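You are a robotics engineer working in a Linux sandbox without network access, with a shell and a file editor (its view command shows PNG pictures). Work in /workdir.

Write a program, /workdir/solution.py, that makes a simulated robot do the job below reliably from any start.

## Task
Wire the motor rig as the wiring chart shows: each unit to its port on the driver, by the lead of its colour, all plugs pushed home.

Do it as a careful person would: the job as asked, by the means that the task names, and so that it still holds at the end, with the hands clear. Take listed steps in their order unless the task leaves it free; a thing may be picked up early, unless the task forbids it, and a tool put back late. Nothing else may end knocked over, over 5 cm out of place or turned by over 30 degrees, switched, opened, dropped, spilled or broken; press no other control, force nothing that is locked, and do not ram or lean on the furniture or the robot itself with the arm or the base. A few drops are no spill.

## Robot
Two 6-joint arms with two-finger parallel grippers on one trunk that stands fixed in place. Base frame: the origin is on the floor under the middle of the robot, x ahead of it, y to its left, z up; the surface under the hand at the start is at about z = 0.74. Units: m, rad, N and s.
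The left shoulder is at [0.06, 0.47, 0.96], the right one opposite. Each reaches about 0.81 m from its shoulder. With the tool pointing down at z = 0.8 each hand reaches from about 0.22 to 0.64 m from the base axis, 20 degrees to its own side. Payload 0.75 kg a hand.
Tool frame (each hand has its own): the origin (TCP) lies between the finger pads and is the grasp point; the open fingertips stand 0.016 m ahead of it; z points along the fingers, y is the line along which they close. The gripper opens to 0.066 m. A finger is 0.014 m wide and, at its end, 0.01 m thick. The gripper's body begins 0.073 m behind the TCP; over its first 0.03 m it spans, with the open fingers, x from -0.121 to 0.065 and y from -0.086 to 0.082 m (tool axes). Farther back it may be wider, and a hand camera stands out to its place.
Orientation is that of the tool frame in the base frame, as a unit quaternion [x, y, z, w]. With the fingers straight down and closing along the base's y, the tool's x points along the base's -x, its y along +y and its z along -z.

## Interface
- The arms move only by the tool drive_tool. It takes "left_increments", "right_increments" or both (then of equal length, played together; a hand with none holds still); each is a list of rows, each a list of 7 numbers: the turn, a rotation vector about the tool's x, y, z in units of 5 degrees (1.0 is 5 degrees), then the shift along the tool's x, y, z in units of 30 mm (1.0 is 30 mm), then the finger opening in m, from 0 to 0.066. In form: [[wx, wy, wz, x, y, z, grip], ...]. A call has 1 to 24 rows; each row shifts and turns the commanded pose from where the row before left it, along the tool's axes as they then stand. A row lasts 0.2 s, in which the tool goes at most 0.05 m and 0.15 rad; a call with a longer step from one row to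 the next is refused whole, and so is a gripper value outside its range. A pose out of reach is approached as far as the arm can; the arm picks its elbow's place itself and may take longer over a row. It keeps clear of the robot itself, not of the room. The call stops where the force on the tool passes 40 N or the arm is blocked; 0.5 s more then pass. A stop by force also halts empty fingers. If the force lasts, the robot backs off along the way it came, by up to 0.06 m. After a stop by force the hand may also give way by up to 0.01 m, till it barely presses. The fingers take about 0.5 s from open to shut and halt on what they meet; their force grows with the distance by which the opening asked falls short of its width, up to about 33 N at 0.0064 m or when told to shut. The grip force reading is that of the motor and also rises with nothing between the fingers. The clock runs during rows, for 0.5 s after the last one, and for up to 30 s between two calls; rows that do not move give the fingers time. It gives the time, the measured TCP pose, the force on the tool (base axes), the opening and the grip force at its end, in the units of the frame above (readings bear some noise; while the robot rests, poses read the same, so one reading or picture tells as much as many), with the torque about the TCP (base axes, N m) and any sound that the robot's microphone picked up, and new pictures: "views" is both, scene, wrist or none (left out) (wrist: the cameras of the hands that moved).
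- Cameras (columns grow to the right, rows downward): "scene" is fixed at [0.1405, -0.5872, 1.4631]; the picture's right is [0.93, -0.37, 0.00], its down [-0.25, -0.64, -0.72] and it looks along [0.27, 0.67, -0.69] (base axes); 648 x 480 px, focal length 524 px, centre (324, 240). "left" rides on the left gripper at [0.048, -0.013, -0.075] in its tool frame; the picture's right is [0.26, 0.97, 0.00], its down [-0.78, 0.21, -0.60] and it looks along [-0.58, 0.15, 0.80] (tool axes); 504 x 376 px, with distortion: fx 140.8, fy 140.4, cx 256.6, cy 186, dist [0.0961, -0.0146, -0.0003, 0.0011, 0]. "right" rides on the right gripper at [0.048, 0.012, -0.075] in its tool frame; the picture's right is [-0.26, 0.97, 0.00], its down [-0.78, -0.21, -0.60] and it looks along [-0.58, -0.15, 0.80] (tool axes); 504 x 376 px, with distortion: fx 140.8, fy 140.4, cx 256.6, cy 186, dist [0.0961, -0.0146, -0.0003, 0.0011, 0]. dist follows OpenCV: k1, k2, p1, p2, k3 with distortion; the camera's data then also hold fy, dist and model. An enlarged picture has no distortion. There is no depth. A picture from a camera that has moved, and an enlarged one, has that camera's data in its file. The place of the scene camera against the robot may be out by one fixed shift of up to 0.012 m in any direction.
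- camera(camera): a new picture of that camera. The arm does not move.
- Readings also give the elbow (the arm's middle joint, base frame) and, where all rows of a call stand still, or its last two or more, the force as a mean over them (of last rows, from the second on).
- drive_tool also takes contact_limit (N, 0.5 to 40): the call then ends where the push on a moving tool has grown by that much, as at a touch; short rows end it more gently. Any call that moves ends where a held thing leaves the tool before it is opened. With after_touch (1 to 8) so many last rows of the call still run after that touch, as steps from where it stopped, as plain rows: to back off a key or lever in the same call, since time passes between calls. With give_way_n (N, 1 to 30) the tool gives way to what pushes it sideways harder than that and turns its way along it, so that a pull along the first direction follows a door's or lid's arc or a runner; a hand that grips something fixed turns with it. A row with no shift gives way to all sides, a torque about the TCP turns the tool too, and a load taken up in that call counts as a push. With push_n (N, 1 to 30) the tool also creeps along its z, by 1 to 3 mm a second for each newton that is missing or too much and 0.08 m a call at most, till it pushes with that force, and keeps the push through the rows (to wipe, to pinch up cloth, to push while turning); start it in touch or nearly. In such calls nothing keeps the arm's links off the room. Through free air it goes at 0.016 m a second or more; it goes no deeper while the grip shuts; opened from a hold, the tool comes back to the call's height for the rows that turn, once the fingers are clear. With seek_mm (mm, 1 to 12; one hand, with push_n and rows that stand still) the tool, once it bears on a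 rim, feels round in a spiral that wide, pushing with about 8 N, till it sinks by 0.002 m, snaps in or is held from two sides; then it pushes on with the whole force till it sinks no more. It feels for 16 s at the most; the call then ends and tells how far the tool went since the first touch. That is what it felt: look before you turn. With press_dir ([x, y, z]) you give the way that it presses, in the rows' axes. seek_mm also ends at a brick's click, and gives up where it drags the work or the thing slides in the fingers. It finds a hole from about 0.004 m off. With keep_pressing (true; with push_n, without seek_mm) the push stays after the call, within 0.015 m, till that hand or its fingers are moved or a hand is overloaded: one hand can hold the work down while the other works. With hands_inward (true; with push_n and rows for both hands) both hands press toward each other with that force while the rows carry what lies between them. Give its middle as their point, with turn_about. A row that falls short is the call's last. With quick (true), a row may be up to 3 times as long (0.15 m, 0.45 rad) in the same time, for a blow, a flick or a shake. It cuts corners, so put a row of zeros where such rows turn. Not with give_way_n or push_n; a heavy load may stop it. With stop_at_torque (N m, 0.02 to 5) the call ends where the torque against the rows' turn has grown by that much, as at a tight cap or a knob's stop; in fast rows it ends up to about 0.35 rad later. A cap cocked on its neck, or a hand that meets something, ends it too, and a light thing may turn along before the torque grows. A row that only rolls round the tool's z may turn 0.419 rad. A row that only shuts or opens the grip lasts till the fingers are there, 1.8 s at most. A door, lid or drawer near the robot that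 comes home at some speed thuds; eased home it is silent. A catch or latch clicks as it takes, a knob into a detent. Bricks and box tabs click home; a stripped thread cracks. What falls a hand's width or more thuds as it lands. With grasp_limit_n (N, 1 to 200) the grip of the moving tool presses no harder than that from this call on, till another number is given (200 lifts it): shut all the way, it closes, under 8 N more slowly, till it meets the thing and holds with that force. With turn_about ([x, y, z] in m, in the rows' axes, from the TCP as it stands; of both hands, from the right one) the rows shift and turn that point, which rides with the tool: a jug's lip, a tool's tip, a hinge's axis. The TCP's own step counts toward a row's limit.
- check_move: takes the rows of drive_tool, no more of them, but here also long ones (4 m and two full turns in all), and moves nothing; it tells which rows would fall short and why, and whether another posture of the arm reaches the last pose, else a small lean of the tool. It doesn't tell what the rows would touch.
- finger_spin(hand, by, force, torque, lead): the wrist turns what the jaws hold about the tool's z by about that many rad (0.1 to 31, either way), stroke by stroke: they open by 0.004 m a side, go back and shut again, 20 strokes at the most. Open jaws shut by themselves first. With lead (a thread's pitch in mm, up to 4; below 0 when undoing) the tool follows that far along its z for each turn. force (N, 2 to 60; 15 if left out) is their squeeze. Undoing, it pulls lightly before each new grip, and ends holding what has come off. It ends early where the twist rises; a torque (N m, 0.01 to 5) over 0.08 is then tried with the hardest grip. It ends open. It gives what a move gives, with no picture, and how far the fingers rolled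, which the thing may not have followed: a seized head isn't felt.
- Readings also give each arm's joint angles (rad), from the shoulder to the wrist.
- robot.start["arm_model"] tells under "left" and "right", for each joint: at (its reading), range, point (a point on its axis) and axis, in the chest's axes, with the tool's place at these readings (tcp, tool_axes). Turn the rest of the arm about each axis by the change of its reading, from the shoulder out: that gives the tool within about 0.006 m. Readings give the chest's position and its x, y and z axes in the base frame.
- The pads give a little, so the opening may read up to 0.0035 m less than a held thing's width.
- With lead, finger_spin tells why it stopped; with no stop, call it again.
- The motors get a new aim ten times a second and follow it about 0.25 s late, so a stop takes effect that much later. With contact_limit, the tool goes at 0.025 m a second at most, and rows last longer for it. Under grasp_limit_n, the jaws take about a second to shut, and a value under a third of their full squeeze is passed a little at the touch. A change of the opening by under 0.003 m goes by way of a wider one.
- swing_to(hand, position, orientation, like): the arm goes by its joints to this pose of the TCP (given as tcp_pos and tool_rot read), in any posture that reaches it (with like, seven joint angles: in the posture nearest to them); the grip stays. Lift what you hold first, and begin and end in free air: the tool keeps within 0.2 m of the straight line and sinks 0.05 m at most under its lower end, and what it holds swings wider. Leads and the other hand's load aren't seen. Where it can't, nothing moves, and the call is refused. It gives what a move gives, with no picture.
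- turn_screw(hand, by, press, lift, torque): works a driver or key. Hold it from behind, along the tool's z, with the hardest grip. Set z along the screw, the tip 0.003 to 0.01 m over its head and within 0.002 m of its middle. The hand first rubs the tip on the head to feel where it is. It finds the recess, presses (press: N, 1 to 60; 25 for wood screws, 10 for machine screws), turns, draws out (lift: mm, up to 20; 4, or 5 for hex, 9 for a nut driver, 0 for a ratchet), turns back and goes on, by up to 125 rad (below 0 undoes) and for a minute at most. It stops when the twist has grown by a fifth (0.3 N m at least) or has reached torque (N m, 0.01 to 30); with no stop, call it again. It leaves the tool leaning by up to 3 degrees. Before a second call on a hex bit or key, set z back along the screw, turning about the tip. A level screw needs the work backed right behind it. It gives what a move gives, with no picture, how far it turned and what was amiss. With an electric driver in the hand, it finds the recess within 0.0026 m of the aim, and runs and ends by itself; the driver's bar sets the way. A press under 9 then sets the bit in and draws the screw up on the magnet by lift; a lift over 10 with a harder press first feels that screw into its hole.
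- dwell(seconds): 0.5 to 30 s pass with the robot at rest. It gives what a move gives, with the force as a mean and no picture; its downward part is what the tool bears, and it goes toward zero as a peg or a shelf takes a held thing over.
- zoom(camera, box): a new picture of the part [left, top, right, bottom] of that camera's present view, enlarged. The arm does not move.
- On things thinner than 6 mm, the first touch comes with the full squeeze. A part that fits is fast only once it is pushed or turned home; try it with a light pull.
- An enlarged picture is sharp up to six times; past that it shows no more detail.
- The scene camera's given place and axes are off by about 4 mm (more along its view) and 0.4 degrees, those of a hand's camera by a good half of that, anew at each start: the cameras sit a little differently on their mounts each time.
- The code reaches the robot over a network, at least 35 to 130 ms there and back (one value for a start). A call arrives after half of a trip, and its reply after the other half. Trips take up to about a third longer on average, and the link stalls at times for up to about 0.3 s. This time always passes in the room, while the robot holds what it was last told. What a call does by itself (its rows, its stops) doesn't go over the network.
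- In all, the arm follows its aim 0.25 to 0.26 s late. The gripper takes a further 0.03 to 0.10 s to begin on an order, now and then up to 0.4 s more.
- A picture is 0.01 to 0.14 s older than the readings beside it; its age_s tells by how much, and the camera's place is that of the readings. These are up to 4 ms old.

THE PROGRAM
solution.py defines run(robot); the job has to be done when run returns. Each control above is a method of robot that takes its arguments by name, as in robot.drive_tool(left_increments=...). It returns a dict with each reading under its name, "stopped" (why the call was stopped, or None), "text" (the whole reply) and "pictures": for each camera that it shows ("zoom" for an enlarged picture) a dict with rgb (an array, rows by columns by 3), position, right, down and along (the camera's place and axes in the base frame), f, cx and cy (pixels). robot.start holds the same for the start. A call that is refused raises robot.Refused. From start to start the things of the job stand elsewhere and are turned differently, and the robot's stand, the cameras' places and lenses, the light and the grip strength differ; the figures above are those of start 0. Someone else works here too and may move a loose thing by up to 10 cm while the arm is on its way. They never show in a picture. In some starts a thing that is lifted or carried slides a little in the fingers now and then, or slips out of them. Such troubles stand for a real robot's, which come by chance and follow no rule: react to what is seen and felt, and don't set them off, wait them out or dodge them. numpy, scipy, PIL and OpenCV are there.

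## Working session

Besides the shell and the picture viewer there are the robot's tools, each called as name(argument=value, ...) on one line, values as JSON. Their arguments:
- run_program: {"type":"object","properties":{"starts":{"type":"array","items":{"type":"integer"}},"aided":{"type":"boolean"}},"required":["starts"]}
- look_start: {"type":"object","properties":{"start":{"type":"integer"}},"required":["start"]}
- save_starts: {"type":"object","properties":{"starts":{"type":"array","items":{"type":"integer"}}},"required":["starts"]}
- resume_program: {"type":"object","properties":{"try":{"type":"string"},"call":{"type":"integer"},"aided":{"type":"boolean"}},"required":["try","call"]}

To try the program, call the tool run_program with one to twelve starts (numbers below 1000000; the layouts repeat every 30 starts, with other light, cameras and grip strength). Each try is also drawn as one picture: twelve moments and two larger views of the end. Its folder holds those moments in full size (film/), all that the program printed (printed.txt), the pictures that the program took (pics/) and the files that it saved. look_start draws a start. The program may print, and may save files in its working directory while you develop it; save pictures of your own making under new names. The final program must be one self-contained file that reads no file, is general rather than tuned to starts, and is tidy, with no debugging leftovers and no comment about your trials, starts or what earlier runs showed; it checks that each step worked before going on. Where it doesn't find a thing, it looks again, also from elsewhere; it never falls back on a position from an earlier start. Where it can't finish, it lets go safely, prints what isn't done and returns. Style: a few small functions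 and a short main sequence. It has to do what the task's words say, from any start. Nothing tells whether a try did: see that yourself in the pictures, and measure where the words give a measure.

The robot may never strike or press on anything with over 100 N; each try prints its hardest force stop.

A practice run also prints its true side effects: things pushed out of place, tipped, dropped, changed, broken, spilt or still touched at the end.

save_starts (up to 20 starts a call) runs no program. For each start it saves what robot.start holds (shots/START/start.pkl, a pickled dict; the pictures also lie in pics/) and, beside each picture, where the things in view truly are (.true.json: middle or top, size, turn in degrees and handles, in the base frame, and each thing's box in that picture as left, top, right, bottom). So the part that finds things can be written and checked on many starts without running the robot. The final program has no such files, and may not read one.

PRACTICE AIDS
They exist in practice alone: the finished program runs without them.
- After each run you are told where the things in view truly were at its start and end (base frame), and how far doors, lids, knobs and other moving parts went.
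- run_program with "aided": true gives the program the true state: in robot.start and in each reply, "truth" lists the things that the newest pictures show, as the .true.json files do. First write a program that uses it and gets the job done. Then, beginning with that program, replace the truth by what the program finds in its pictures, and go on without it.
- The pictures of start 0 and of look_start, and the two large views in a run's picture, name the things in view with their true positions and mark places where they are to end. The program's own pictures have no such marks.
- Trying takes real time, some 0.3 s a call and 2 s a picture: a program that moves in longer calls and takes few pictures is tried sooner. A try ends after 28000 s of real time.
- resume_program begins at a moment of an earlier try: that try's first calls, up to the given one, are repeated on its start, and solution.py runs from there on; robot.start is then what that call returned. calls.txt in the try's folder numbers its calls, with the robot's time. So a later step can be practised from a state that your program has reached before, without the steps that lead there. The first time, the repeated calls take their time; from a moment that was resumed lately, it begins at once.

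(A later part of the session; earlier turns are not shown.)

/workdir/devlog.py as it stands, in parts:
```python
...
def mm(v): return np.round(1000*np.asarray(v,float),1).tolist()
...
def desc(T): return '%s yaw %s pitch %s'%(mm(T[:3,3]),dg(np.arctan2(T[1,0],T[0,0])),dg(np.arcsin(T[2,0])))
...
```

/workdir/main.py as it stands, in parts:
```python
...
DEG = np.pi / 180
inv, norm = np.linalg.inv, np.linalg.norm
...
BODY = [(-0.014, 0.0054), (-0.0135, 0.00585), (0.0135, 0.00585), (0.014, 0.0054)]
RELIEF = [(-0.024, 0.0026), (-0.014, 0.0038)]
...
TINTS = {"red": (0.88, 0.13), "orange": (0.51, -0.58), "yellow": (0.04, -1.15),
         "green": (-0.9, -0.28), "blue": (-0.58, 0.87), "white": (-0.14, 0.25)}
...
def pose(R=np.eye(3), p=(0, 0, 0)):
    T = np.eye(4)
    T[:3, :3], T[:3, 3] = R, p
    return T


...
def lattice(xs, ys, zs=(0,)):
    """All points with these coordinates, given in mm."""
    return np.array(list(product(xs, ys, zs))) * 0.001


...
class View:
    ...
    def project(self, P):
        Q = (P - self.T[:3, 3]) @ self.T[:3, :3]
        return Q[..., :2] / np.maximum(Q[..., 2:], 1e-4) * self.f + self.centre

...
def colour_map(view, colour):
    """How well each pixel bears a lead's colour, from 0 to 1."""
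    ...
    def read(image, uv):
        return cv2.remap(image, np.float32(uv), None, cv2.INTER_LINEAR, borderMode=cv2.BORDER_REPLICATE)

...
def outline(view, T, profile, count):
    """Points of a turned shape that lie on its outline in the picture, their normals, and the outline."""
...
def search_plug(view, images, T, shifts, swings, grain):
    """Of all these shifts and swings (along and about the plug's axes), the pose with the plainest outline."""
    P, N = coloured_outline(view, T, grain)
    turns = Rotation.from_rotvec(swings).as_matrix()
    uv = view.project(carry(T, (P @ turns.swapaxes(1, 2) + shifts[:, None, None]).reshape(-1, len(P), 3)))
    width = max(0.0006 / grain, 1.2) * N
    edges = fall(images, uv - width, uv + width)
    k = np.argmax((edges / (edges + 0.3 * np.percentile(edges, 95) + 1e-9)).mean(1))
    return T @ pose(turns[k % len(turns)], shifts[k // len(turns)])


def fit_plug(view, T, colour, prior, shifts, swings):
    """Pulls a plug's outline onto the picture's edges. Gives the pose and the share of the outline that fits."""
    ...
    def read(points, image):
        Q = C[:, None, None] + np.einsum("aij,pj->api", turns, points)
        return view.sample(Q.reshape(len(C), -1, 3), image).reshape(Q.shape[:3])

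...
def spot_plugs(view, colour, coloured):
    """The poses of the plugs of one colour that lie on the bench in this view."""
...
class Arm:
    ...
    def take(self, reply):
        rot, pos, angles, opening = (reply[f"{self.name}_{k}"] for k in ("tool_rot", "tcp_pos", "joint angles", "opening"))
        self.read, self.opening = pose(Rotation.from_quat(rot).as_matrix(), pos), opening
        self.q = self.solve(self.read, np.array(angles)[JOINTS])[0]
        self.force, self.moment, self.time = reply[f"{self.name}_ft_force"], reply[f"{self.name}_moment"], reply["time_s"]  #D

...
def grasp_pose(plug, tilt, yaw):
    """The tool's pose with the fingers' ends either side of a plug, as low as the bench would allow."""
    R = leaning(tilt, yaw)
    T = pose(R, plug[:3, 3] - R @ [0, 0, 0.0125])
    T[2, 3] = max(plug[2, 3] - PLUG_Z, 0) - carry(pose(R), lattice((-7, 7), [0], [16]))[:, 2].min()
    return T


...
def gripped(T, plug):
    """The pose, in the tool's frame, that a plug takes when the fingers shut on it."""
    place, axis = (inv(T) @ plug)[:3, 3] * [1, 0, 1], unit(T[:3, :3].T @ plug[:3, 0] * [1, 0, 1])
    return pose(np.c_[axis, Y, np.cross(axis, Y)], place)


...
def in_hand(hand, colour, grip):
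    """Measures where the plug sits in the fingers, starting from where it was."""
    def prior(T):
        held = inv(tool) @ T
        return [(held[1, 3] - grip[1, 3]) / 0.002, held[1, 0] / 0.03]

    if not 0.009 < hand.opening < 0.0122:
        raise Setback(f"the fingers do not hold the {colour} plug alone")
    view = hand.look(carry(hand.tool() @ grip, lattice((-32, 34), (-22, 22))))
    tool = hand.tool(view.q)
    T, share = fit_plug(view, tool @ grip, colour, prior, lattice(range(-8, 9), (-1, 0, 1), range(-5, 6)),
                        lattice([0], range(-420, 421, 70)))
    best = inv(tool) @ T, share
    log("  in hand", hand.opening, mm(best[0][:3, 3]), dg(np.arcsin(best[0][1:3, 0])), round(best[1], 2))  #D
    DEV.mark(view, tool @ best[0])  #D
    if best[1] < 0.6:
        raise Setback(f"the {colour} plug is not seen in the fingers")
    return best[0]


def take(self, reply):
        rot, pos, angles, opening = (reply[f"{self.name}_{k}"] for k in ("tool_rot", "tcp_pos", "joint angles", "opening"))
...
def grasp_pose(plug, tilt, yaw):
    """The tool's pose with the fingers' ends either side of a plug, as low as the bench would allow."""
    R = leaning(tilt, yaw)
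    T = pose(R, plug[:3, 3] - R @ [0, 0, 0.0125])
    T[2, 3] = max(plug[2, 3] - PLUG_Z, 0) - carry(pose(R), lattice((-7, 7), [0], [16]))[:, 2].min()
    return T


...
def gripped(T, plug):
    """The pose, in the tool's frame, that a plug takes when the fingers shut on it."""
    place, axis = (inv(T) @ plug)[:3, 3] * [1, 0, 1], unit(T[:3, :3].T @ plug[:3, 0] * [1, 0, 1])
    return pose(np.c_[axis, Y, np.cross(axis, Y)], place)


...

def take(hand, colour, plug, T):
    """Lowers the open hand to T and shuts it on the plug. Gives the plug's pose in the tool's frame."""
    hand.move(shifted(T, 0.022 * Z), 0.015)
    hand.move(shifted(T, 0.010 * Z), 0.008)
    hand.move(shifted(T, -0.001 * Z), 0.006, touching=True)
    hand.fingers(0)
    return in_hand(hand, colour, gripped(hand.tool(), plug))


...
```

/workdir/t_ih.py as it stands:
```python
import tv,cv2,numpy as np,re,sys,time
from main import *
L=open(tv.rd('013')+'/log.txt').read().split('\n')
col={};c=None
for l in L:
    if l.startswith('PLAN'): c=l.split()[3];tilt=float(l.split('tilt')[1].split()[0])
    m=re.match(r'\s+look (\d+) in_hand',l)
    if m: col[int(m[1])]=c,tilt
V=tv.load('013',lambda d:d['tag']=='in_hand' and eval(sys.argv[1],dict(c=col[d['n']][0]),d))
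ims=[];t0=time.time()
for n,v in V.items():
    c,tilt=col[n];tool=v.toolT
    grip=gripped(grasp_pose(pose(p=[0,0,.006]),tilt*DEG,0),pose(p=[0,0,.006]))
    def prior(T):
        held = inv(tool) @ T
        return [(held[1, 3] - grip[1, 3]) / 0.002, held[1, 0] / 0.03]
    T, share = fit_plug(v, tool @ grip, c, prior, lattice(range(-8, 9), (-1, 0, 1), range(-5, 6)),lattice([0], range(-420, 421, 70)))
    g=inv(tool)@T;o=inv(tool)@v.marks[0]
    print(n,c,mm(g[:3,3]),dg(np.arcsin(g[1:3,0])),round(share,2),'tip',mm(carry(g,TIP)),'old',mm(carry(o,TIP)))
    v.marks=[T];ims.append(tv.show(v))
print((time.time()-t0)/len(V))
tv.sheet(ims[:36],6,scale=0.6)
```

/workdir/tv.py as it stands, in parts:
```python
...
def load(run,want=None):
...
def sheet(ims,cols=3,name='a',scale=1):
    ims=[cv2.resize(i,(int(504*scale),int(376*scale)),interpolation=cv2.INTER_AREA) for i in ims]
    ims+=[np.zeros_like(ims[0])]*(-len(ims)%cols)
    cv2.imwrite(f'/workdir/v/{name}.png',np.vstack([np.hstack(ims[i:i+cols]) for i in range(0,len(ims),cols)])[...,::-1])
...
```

View /workdir/v/a.png

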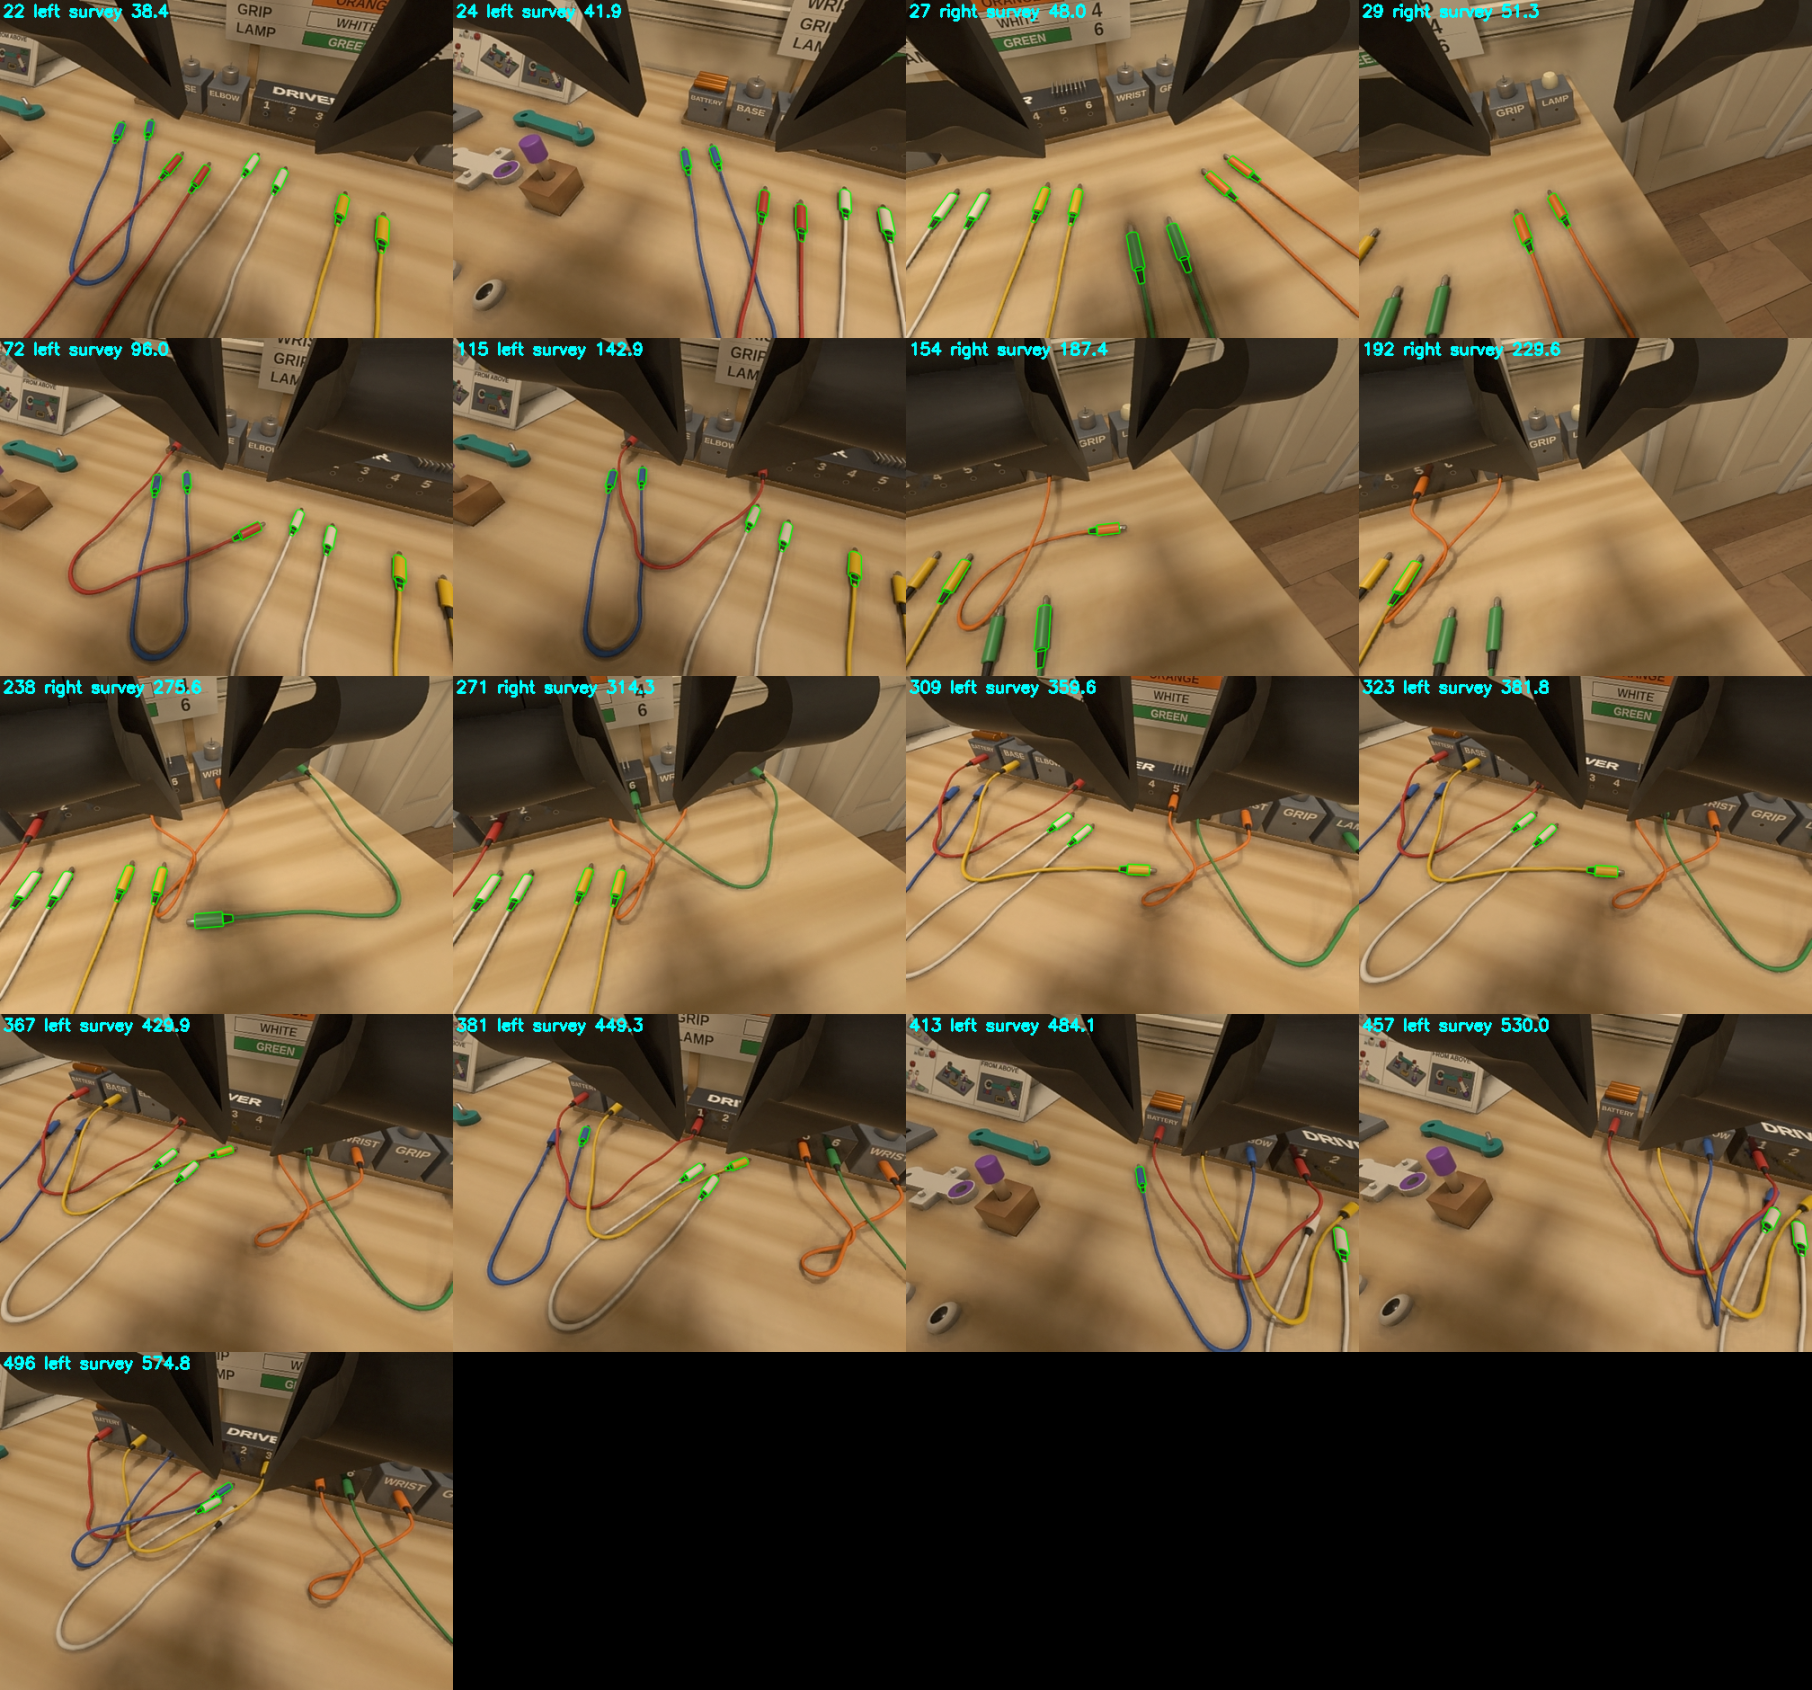

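```bash
cd /workdir && python3 - <<'E'
s=open('main.py').read();o=open('main_013.py').read()
a=s.index("    return best[0]\n\n\ndef take(self, reply)")
s=s[:a]+"    return best[0]\n\n\n"+o[o.index('\ndef take(hand')+1:]
open('main.py','w').write(s)
E
grep -c "^def take\|^class Hand" main.py; python3 t_ih.py "c=='white'"
```

```text
2
375 white [1.5, -1.1, 9.3] [1.3, 26.3] 0.62 tip [-20.0, -0.5, 20.0] old [-17.8, 0.1, 27.0]
377 white [2.6, -1.0, 18.2] [-0.8, 46.6] 0.6 tip [-13.8, -1.3, 35.6] old [-53.5, 1.9, 66.8]
504 white [0.7, -1.0, 12.8] [0.7, 30.1] 0.78 tip [-20.1, -0.7, 24.9] old [-18.8, 0.1, 27.8]
506 white [1.1, -1.4, 11.7] [-0.2, 30.0] 0.79 tip [-19.7, -1.5, 23.7] old [-21.0, -0.1, 23.7]
518 white [1.9, -0.9, 14.8] [0.8, 33.0] 0.67 tip [-18.2, -0.5, 27.9] old [-19.1, 0.2, 29.8]
520 white [1.4, -1.5, 12.9] [-0.9, 27.8] 0.86 tip [-19.8, -1.8, 24.1] old [-19.9, -1.8, 24.6]
524 white [1.4, -1.5, 13.0] [-1.1, 27.6] 0.84 tip [-19.9, -2.0, 24.1] old [-19.9, -1.8, 24.7]
527 white [1.3, -1.4, 13.2] [-0.7, 27.8] 0.9 tip [-19.9, -1.7, 24.3] old [-34.8, -1.0, 27.6]
567 white [7.3, 0.2, 16.6] [-3.8, 39.8] 0.66 tip [-11.1, -1.4, 31.9] old [-13.4, -5.2, 25.3]
569 white [7.1, 0.1, 16.6] [-3.7, 38.5] 0.64 tip [-11.6, -1.5, 31.5] old [-13.5, -5.4, 24.7]
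573 white [6.9, 0.0, 16.5] [-3.9, 38.0] 0.71 tip [-11.9, -1.6, 31.2] old [-13.5, -5.4, 24.7]
576 white [6.7, -0.0, 16.5] [-4.1, 37.1] 0.72 tip [-12.3, -1.8, 30.9] old [-13.5, -5.3, 24.8]
581 white [6.7, -0.0, 16.5] [-3.9, 37.2] 0.74 tip [-12.3, -1.7, 31.0] old [-13.5, -5.2, 24.8]
586 white [6.8, -0.1, 16.4] [-3.9, 37.1] 0.73 tip [-12.3, -1.7, 30.9] old [-13.6, -5.2, 24.8]
591 white [6.8, -0.1, 16.4] [-3.8, 37.1] 0.73 tip [-12.3, -1.7, 30.9] old [-13.6, -5.1, 24.8]
596 white [6.7, -0.0, 16.5] [-3.7, 36.9] 0.73 tip [-12.4, -1.6, 31.0] old [-13.6, -5.1, 24.8]
611 white [4.8, -1.7, 13.9] [-1.8, 30.8] 0.81 tip [-15.8, -2.5, 26.2] old [-15.9, -2.5, 26.6]
613 white [4.7, -1.6, 13.9] [-1.8, 29.6] 0.79 tip [-16.1, -2.4, 25.8] old [-16.0, -2.5, 26.0]
617 white [4.6, -1.6, 14.4] [-1.8, 29.8] 0.81 tip [-16.2, -2.3, 26.3] old [-16.0, -2.6, 26.2]
620 white [4.6, -1.6, 14.2] [-1.8, 29.7] 0.81 tip [-16.2, -2.4, 26.1] old [-16.1, -2.5, 26.3]
625 white [4.7, -1.6, 14.2] [-1.7, 29.7] 0.81 tip [-16.2, -2.3, 26.1] old [-16.0, -2.5, 26.3]
630 white [4.7, -1.6, 14.2] [-1.7, 29.6] 0.82 tip [-16.2, -2.3, 26.1] old [-16.1, -2.5, 26.3]
635 white [4.7, -1.6, 14.3] [-1.6, 29.6] 0.83 tip [-16.2, -2.3, 26.1] old [-16.0, -2.5, 26.3]
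640 white [4.7, -1.6, 14.3] [-1.6, 29.6] 0.82 tip [-16.2, -2.3, 26.1] old [-16.0, -2.5, 26.2]
656 white [0.5, 0.5, 17.3] [-3.2, 30.0] 0.92 tip [-20.2, -0.8, 29.3] old [-20.2, -0.8, 29.8]
658 white [0.6, 0.6, 17.0] [-2.9, 29.5] 0.9 tip [-20.3, -0.6, 28.8] old [-20.1, -0.7, 29.2]
662 white [0.5, 0.6, 17.4] [-2.8, 29.8] 0.91 tip [-20.3, -0.6, 29.4] old [-20.4, -0.7, 29.6]
665 white [0.5, 0.6, 17.3] [-2.8, 29.7] 0.91 tip [-20.3, -0.6, 29.2] old [-20.3, -0.6, 29.6]
670 white [0.4, 0.6, 17.4] [-2.7, 29.7] 0.9 tip [-20.4, -0.6, 29.3] old [-20.3, -0.6, 29.6]
675 white [0.5, 0.6, 17.3] [-2.7, 29.7] 0.9 tip [-20.3, -0.5, 29.2] old [-20.3, -0.6, 29.5]
680 white [0.4, 0.6, 17.4] [-2.6, 29.7] 0.9 tip [-20.4, -0.5, 29.3] old [-20.4, -0.6, 29.7]
685 white [0.4, 0.6, 17.4] [-2.6, 29.7] 0.9 tip [-20.4, -0.5, 29.3] old [-20.5, -0.6, 29.8]
779 white [0.7, -1.2, 13.0] [2.5, 29.6] 0.94 tip [-20.1, -0.1, 24.9] old [-20.3, -0.0, 25.4]
781 white [-8.1, 0.8, 23.3] [1.0, 49.9] 0.3 tip [-23.5, 1.3, 41.6] old [-30.8, 2.2, 37.9]
795 white [2.7, 0.9, 9.6] [0.4, 33.6] 0.87 tip [-17.3, 1.0, 22.9] old [-21.5, -0.8, 34.2]
808 white [2.6, 0.9, 9.2] [0.5, 36.1] 0.87 tip [-16.8, 1.1, 23.4] old [-18.0, -0.9, 31.3]
821 white [1.8, 0.9, 9.7] [0.4, 35.6] 0.86 tip [-17.7, 1.1, 23.7] old [-18.5, 0.5, 20.8]
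823 white [1.8, 0.9, 9.8] [0.4, 35.8] 0.7 tip [-17.6, 1.0, 23.8] old [-28.6, 0.4, 34.7]
835 white [7.8, 1.3, 6.8] [0.8, 42.0] 0.8 tip [-10.0, 1.6, 22.9] old [-10.4, 1.0, 23.6]
837 white [8.3, 1.3, 6.0] [0.5, 42.2] 0.78 tip [-9.5, 1.5, 22.1] old [-31.6, 0.4, 37.7]
849 white [7.5, 1.0, 5.0] [0.0, 39.7] 0.92 tip [-10.9, 1.0, 20.3] old [-11.1, 0.9, 20.6]
851 white [7.4, 0.9, 5.2] [0.1, 39.5] 0.73 tip [-11.1, 1.0, 20.4] old [-11.1, 0.9, 20.6]
0.15095919654482887
```

View /workdir/v/a.png

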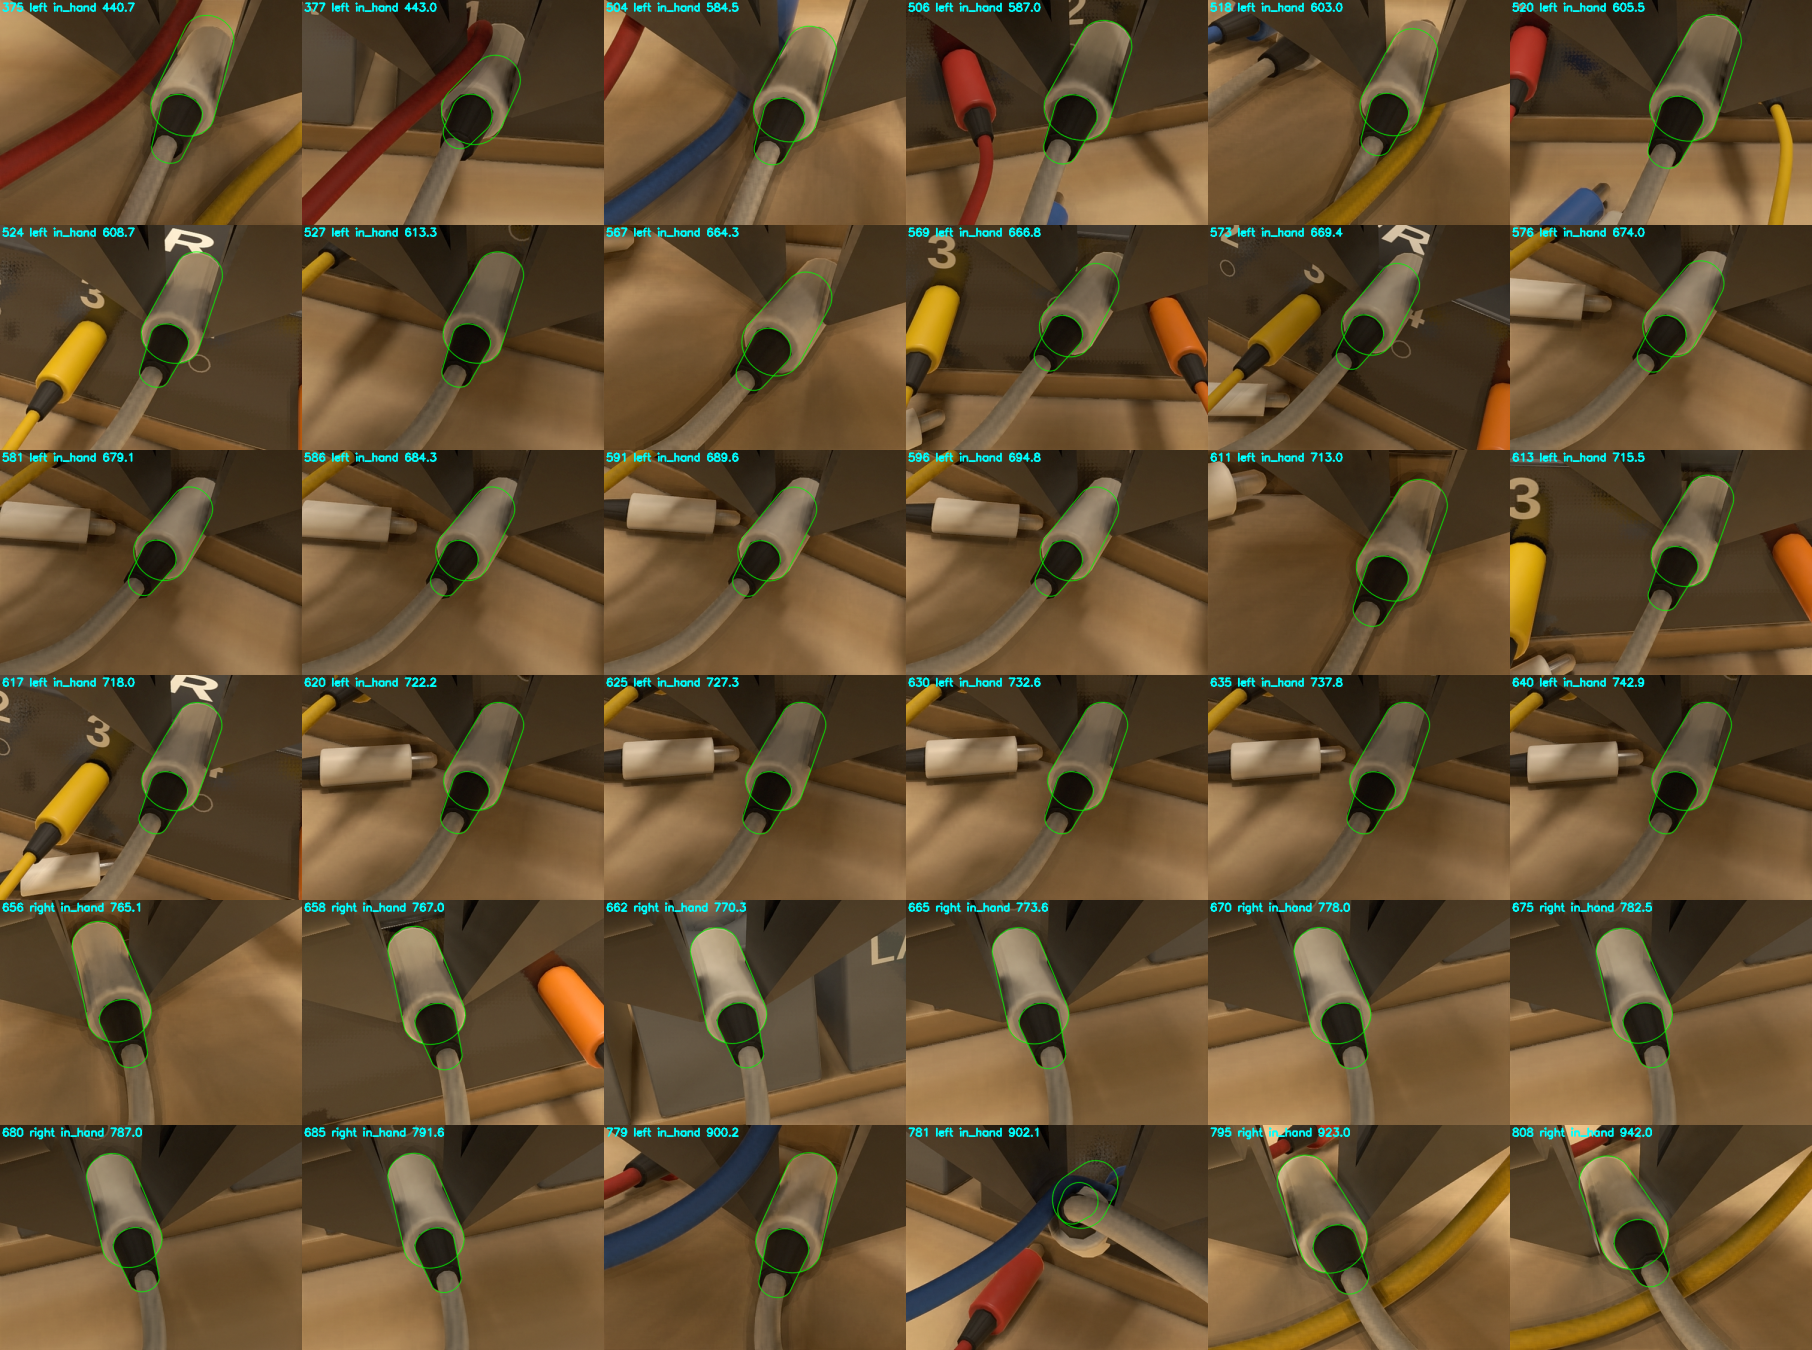

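```bash
cd /workdir && sed -i 's/width = max(0.0006 \/ grain, 1.2)/width = max(0.0008 \/ grain, 1.2)/' main.py && sed -i 's/lattice(range(-8, 9), (-1, 0, 1), range(-5, 6)),lattice(\[0\], range(-420, 421, 70)))/1.5*lattice(range(-6,7),(-1,0,1),range(-3,4)),lattice([0],range(-400,401,100),(-120,0,120)))/; s/held\[1, 0\] \/ 0.03/held[1, 0] \/ 0.06/' t_ih.py && python3 t_ih.py "c=='white' and (n<580 or n>770 or n in (620,665))" && python3 t_ih.py "c!='white'" | awk '{print}' | python3 -c "
import sys,re,numpy as np
for l in sys.stdin:
    v=re.findall(r'\[[^\]]*\]',l)
    if len(v)<4: print(l);continue
    d=np.array(eval(v[2]))-eval(v[3]);sh=float(l.split('tip')[0].split()[-1])
    if np.abs(d).max()>0.5 or sh<0.8: print(l.strip())
"; cat > t_sp.py <<'E'
import tv,sys,time
from main import *
V=tv.load('013',lambda d:d['tag'] in('survey','pick') and d['n']<int(sys.argv[1]))
t0=time.time();tot=0
for n,v in V.items():
    new=[(c,T) for c in TINTS for T in spot_plugs(v,c,colour_map(v,c))]
    for M in v.marks:
        d=[norm(T[:3,3]-M[:3,3]) for c,T in new];tot+=1
        if not d or min(d)>0.001: print(n,'lost/moved',desc(M),mm(min(d or [9])))
    for c,T in new:
        if all(norm(T[:3,3]-M[:3,3])>0.005 for M in v.marks): print(n,'new',c,desc(T))
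print(tot,(time.time()-t0)/len(V))
E
python3 t_sp.py 560
```

```text
375 white [1.6, -1.2, 9.1] [1.1, 26.2] 0.64 tip [-20.0, -0.7, 19.7] old [-17.8, 0.1, 27.0]
377 white [2.3, -1.2, 17.8] [-1.7, 44.9] 0.6 tip [-14.7, -1.9, 34.8] old [-53.5, 1.9, 66.8]
504 white [0.7, -1.0, 12.8] [0.6, 30.1] 0.75 tip [-20.1, -0.7, 24.8] old [-18.8, 0.1, 27.8]
506 white [1.1, -1.4, 11.7] [-0.2, 30.0] 0.79 tip [-19.6, -1.5, 23.7] old [-21.0, -0.1, 23.7]
518 white [1.8, -0.9, 14.7] [0.7, 32.5] 0.71 tip [-18.4, -0.6, 27.6] old [-19.1, 0.2, 29.8]
520 white [1.4, -1.5, 12.9] [-0.9, 27.8] 0.87 tip [-19.9, -1.9, 24.1] old [-19.9, -1.8, 24.6]
524 white [1.4, -1.5, 12.9] [-1.1, 27.6] 0.86 tip [-19.9, -2.0, 24.1] old [-19.9, -1.8, 24.7]
527 white [1.3, -1.4, 13.2] [-0.7, 27.7] 0.9 tip [-19.9, -1.7, 24.3] old [-34.8, -1.0, 27.6]
567 white [6.9, -1.7, 12.4] [-9.5, 30.9] 0.81 tip [-13.3, -5.6, 24.7] old [-13.4, -5.2, 25.3]
569 white [6.9, -1.7, 12.2] [-9.1, 29.9] 0.8 tip [-13.5, -5.5, 24.1] old [-13.5, -5.4, 24.7]
573 white [6.6, -0.0, 16.6] [-4.4, 36.8] 0.71 tip [-12.5, -1.9, 31.0] old [-13.5, -5.4, 24.7]
576 white [6.9, -1.7, 12.2] [-8.8, 30.1] 0.82 tip [-13.6, -5.4, 24.3] old [-13.5, -5.3, 24.8]
620 white [4.6, -1.6, 14.2] [-1.8, 29.7] 0.81 tip [-16.2, -2.4, 26.1] old [-16.1, -2.5, 26.3]
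665 white [0.5, 0.6, 17.3] [-2.8, 29.7] 0.88 tip [-20.3, -0.6, 29.2] old [-20.3, -0.6, 29.6]
779 white [0.7, -1.2, 13.0] [2.6, 29.6] 0.94 tip [-20.1, -0.1, 24.9] old [-20.3, -0.0, 25.4]
781 white [9.0, -0.6, 1.7] [8.7, 56.0] 0.36 tip [-3.9, 3.0, 21.6] old [-30.8, 2.2, 37.9]
795 white [2.6, 0.9, 9.7] [0.4, 33.6] 0.87 tip [-17.3, 1.0, 22.9] old [-21.5, -0.8, 34.2]
808 white [2.6, 0.9, 9.3] [0.5, 36.0] 0.86 tip [-16.8, 1.1, 23.4] old [-18.0, -0.9, 31.3]
821 white [1.8, 0.9, 9.7] [0.4, 35.6] 0.86 tip [-17.7, 1.1, 23.7] old [-18.5, 0.5, 20.8]
823 white [2.0, 0.9, 9.5] [0.4, 35.8] 0.67 tip [-17.5, 1.1, 23.6] old [-28.6, 0.4, 34.7]
835 white [7.9, 1.2, 6.8] [0.6, 42.0] 0.81 tip [-10.0, 1.5, 22.8] old [-10.4, 1.0, 23.6]
837 white [8.4, 1.3, 5.8] [0.6, 42.2] 0.78 tip [-9.4, 1.5, 21.9] old [-31.6, 0.4, 37.7]
849 white [7.5, 1.0, 5.0] [0.1, 39.7] 0.92 tip [-10.9, 1.0, 20.4] old [-11.1, 0.9, 20.6]
851 white [7.4, 0.9, 5.2] [0.1, 39.5] 0.73 tip [-11.1, 1.0, 20.4] old [-11.1, 0.9, 20.6]
0.1296135683854421
86 red [-1.0, -1.0, 12.7] [0.1, 17.4] 0.83 tip [-23.9, -1.0, 19.9] old [-23.8, -0.5, 21.4]
89 red [-0.9, -1.1, 12.4] [0.2, 17.4] 0.81 tip [-23.8, -1.0, 19.6] old [-25.0, -0.8, 20.0]
248 green [2.5, 0.9, 12.3] [0.4, 24.7] 0.79 tip [-19.3, 1.1, 22.4] old [-19.2, 1.1, 22.4]
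282 yellow [-1.2, -1.2, 13.1] [-0.7, 24.3] 0.75 tip [-23.1, -1.5, 23.0] old [-29.3, -0.6, 30.3]
294 yellow [-1.2, -1.2, 13.1] [-0.8, 24.1] 0.79 tip [-23.1, -1.5, 22.9] old [-23.1, -1.5, 22.9]
389 blue [0.8, -1.1, 11.0] [0.5, 21.9] 0.83 tip [-21.5, -0.9, 19.9] old [-21.3, -0.3, 21.9]
391 blue [0.9, -1.2, 10.8] [0.3, 22.0] 0.79 tip [-21.4, -1.0, 19.8] old [-21.4, -0.7, 20.6]
398 blue [0.7, -1.1, 11.1] [0.5, 21.7] 0.81 tip [-21.6, -0.9, 20.0] old [-21.5, -0.6, 20.8]
465 yellow [-1.4, -1.2, 13.6] [-1.1, 24.9] 0.81 tip [-23.2, -1.6, 23.7] old [-21.4, 0.3, 29.3]
467 yellow [-1.2, -1.3, 13.0] [-1.0, 24.9] 0.77 tip [-22.9, -1.7, 23.1] old [-23.0, -1.7, 23.2]
471 yellow [-1.6, -1.1, 13.8] [-1.1, 24.5] 0.81 tip [-23.4, -1.6, 23.7] old [-22.0, 0.0, 28.4]
479 yellow [-1.6, -1.1, 13.8] [-0.7, 24.4] 0.81 tip [-23.4, -1.4, 23.7] old [-22.9, -0.1, 27.4]
540 blue [-0.2, -0.6, 18.9] [3.6, 31.3] 0.72 tip [-20.6, 0.9, 31.4] old [-20.6, 0.8, 31.3]
554 blue [-9.1, 0.9, 22.4] [9.9, 35.6] 0.6 tip [-28.2, 5.0, 36.4] old [-30.9, 6.2, 32.9]
0.11093766008104597

115 lost/moved [-54.0, 276.9, 5.9] yaw 24.4 pitch -0.6 1.3
119 lost/moved [-134.7, -231.2, 5.7] yaw 14.5 pitch 0.2 4.0
413 new white [-68.9, 87.3, 6.0] yaw -33.0 pitch 0.5
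532 lost/moved [-47.3, 85.1, 6.0] yaw -35.7 pitch -0.6 2.2
532 lost/moved [-35.9, -20.6, 6.0] yaw -37.7 pitch -0.1 7.1
532 new white [-41.5, -16.3, 6.0] yaw -39.1 pitch -0.7
546 lost/moved [-46.3, 72.0, 6.0] yaw -32.8 pitch -0.1 2.8
546 lost/moved [-36.6, -20.2, 6.0] yaw -40.1 pitch -0.0 4.9
546 new red [4.1, 96.9, 6.1] yaw -170.2 pitch -0.5
559 lost/moved [-36.2, -19.2, 6.0] yaw -38.9 pitch -0.1 5.0
559 new red [-25.0, 99.2, 6.0] yaw 13.1 pitch -0.0
559 new white [-40.2, -16.3, 6.0] yaw -40.5 pitch -0.6
109 0.31325860399948924
```

```bash
cd /workdir && cat > t_sp2.py <<'E'
import tv,sys,time
from main import *
V=tv.load('013',lambda d:d['n'] in(119,532,546,559,465,471,86,573))
ims=[]
def crop(v,Ts,at,r):
    im=cv2.resize(np.uint8(255*(v.rgb/255)**0.7),None,fx=4,fy=4,interpolation=cv2.INTER_CUBIC)
    for T,col in Ts:
        for prof in(BODY,RELIEF): cv2.polylines(im,[np.int32((outline(v,T,prof,10)[2]*4+1.5)*16)],True,col,1,cv2.LINE_AA,4)
    c=v.project(at)*4;r=r*v.f/norm(at-v.T[:3,3])*4
    return cv2.getRectSubPix(im,(int(2*r*504/376),int(2*r)),tuple(c))[::-1,::-1]
for n,c,at in((119,'orange',[-.1347,-.2312,.006]),(532,'white',[-.036,-.02,.006]),(546,'white',[-.036,-.02,.006]),(559,'white',[-.036,-.02,.006])):
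    v=V[n];ims.append(crop(v,[(T,(255,0,255)) for T in v.marks]+[(T,(0,255,0)) for T in spot_plugs(v,c,colour_map(v,c))],np.array(at),0.025))
for n,c,tilt in((465,'yellow',25),(471,'yellow',25),(86,'red',18),(573,'white',31)):
    v=V[n];tool=v.toolT;grip=gripped(grasp_pose(pose(p=[0,0,.006]),tilt*DEG,0),pose(p=[0,0,.006]))
    def prior(T):
        held = inv(tool) @ T
        return [(held[1, 3] - grip[1, 3]) / 0.002, held[1, 0] / 0.06]
    T, share = fit_plug(v, tool @ grip, c, prior, 1.5*lattice(range(-6,7),(-1,0,1),range(-3,4)),lattice([0],range(-400,401,100),(-120,0,120)))
    ims.append(crop(v,[(v.marks[0],(255,0,255)),(T,(0,255,0))],T[:3,3],0.018))
tv.sheet(ims,4,scale=0.95)
E
python3 t_sp2.py
```

```text
(no output)
```

View /workdir/v/a.png

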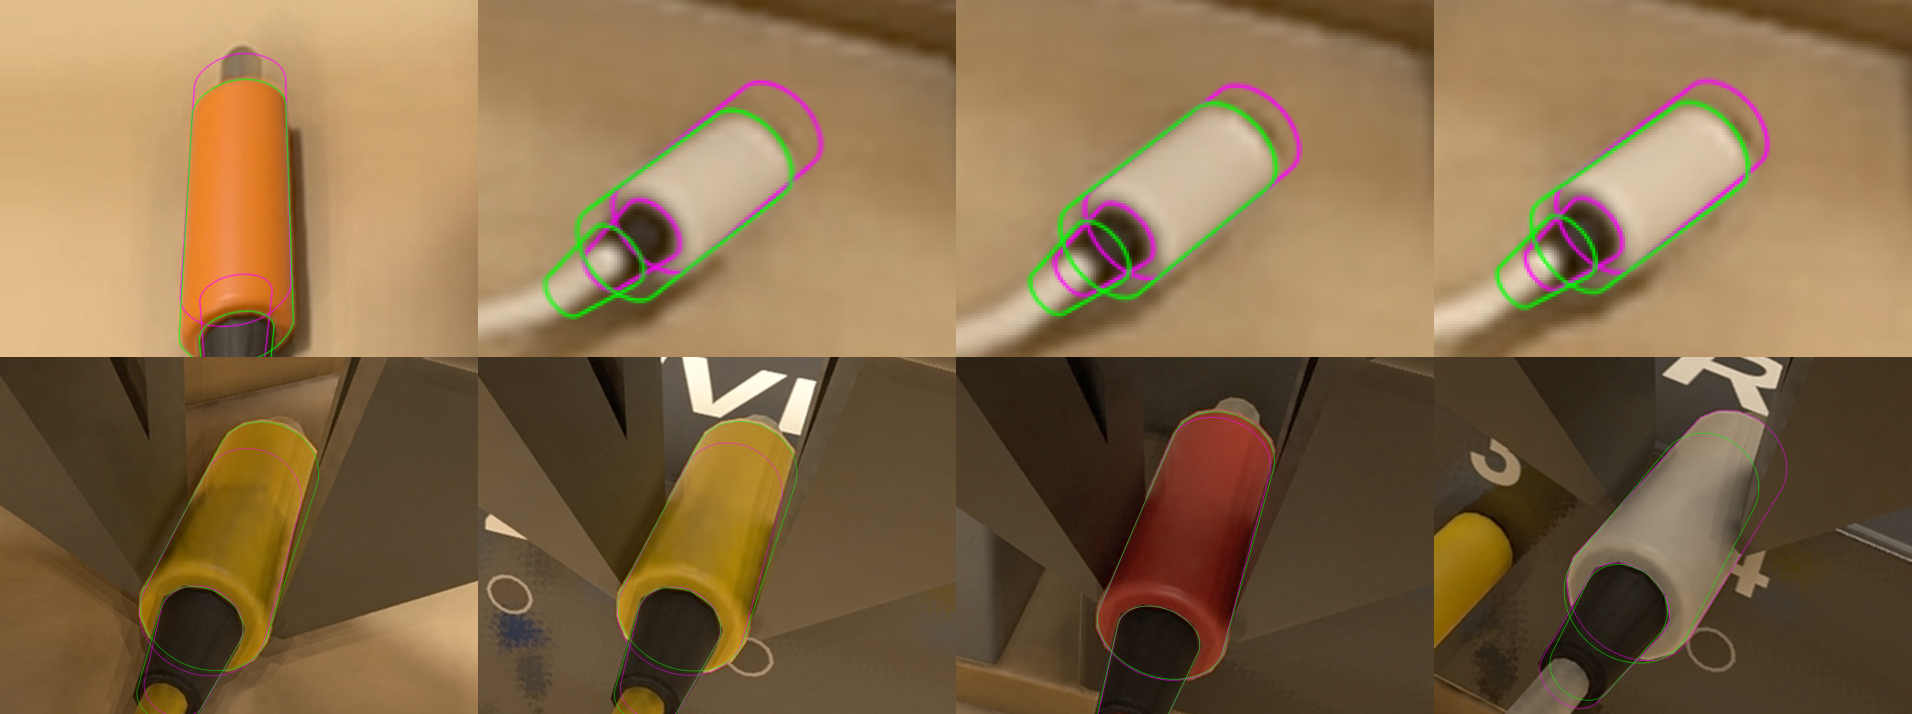

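```bash
cd /workdir && grep "  push\|lined up\|seated" runs/013_start0/log.txt | grep -B8 seated | grep -v "^--" | awk '/lined/{l=$0;p=""} /push/{sub(/\] \[.*/,"]");p=p $0} /seated/{print l; print p}' | sed 's/  push//g; s/, /,/g' | cut -c1-220; sed -n 547,557p runs/013_start0/log.txt | cut -c1-170
```

```text
  lined up BATTERY [-4.1,-0.4,-0.7]
 2 [1.4,-0.7,1.1] 6 [5.7,-0.6,0.7] 10 [9.4,-0.6,-0.6] 13 [11.5,-0.8,-0.4] 16 [11.5,-0.7,-0.5]
  lined up 1 [-3.6,-0.1,-0.4]
 2 [2.3,2.0,0.7] 6 [5.8,0.2,0.5] 10 [10.7,-0.3,0.1] 13 [11.8,-0.1,-0.9] 16 [11.8,-0.0,-1.1]
  lined up WRIST [-4.0,-0.6,-0.5]
 2 [1.6,-0.1,0.6] 6 [5.5,0.3,0.4] 10 [9.4,0.6,0.0] 13 [10.6,0.8,-0.3] 16 [10.9,1.0,-0.6]
  lined up 5 [-3.7,-0.6,-0.6]
 2 [3.1,-0.2,0.4] 6 [5.8,-0.1,0.1] 10 [9.5,-0.0,0.2] 13 [10.6,0.5,-0.2] 16 [10.5,0.6,-0.5]
  lined up LAMP [-4.4,0.7,-0.5]
 2 [0.2,1.1,-0.4] 6 [6.3,-0.1,-0.3] 10 [11.0,-0.1,-0.3] 13 [11.0,-0.1,-0.5]
  lined up 6 [-2.3,0.5,-0.5]
 2 [1.9,-0.2,0.3] 6 [4.7,0.2,-0.0] 10 [9.5,0.2,-0.1] 13 [10.5,0.4,-0.2] 16 [10.6,0.7,-0.5]
  lined up BASE [-4.1,0.2,0.4]
 2 [0.7,-0.5,2.2] 6 [4.9,-0.3,1.2] 10 [9.1,-0.6,0.5] 13 [11.1,-0.7,-0.1] 16 [11.3,-0.3,-0.4]
  lined up ELBOW [-3.9,-0.6,-0.4]
 2 [1.4,0.2,0.2] 6 [4.9,0.4,-0.2] 10 [9.0,0.1,-0.0] 13 [11.2,-0.0,-0.4] 16 [11.4,0.1,-0.7]
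  lined up 3 [-3.0,0.2,-0.7]
 2 [3.1,2.2,0.6] 6 [3.6,0.9,-0.1] 10 [7.8,1.2,-2.9] 13 [11.0,1.0,-2.4] 16 [13.1,1.0,-1.9] 19 [13.2,0.9,-1.7]
  lined up GRIP [-3.2,-0.6,-0.9]
 2 [1.0,-0.7,0.0] 6 [4.5,-0.6,0.2] 10 [6.7,-0.1,-0.5] 13 [11.2,-0.4,-0.8] 16 [11.2,-0.3,-0.9]
  lined up 2 [-2.7,-0.4,-0.2]
 2 [1.9,0.0,0.7] 6 [5.5,-0.7,-0.2] 10 [8.7,-1.3,-1.3] 13 [10.8,-1.1,0.0] 16 [10.9,-1.1,-0.1]
PLAN 1.5 left yellow [-112.7, -35.9, 6.0] yaw -76.1 pitch 0.0 tilt 25 twist -0 crowd 0 -> 3
    move l [64.1, 28.6, -90.1] to [-114.0, -30.7, 97.5] left [-1.0, -1.9, 6.4] [-0.9, -0.1, -0.3] F [1.0, -0.6, 0.1]
    move l [-1.0, -1.9, -23.6] to [-114.0, -30.7, 67.5] left [-2.2, -0.1, -2.6] [-0.2, 0.3, -0.4] F [1.6, -1.6, 1.2]
    look 312 pick 365
    spot yellow [-113.4, -33.1, 5.5] yaw -76.3 pitch -1.1 0.99 0.96
    move l [-2.9, 2.7, -30.6] to [-114.7, -27.9, 39.5] left [-1.7, 0.3, -0.2] [0.0, 0.5, -0.2] F [1.5, -1.1, 1.3]
    move l [-1.7, 0.3, -12.2] to [-114.7, -27.9, 27.5] left [0.4, 0.2, 0.2] [0.0, 0.0, -0.1] F [0.1, -1.9, 1.2]
    move l [0.4, 0.2, -10.8] to [-114.7, -27.9, 16.5] left [-1.4, 2.0, -3.6] [0.6, 0.3, 0.0] F [-4.2, 3.2, 2.1]
    look 317 in_hand 707
  in hand 0.0101 [2.0, -1.2, 16.1] [0.9, 25.9] 0.81
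STOPPED stopped in row 4 (left hand): the held thing left the tool; the commanded pose is now the measured one [0.8, 0.3, 1.8]
```

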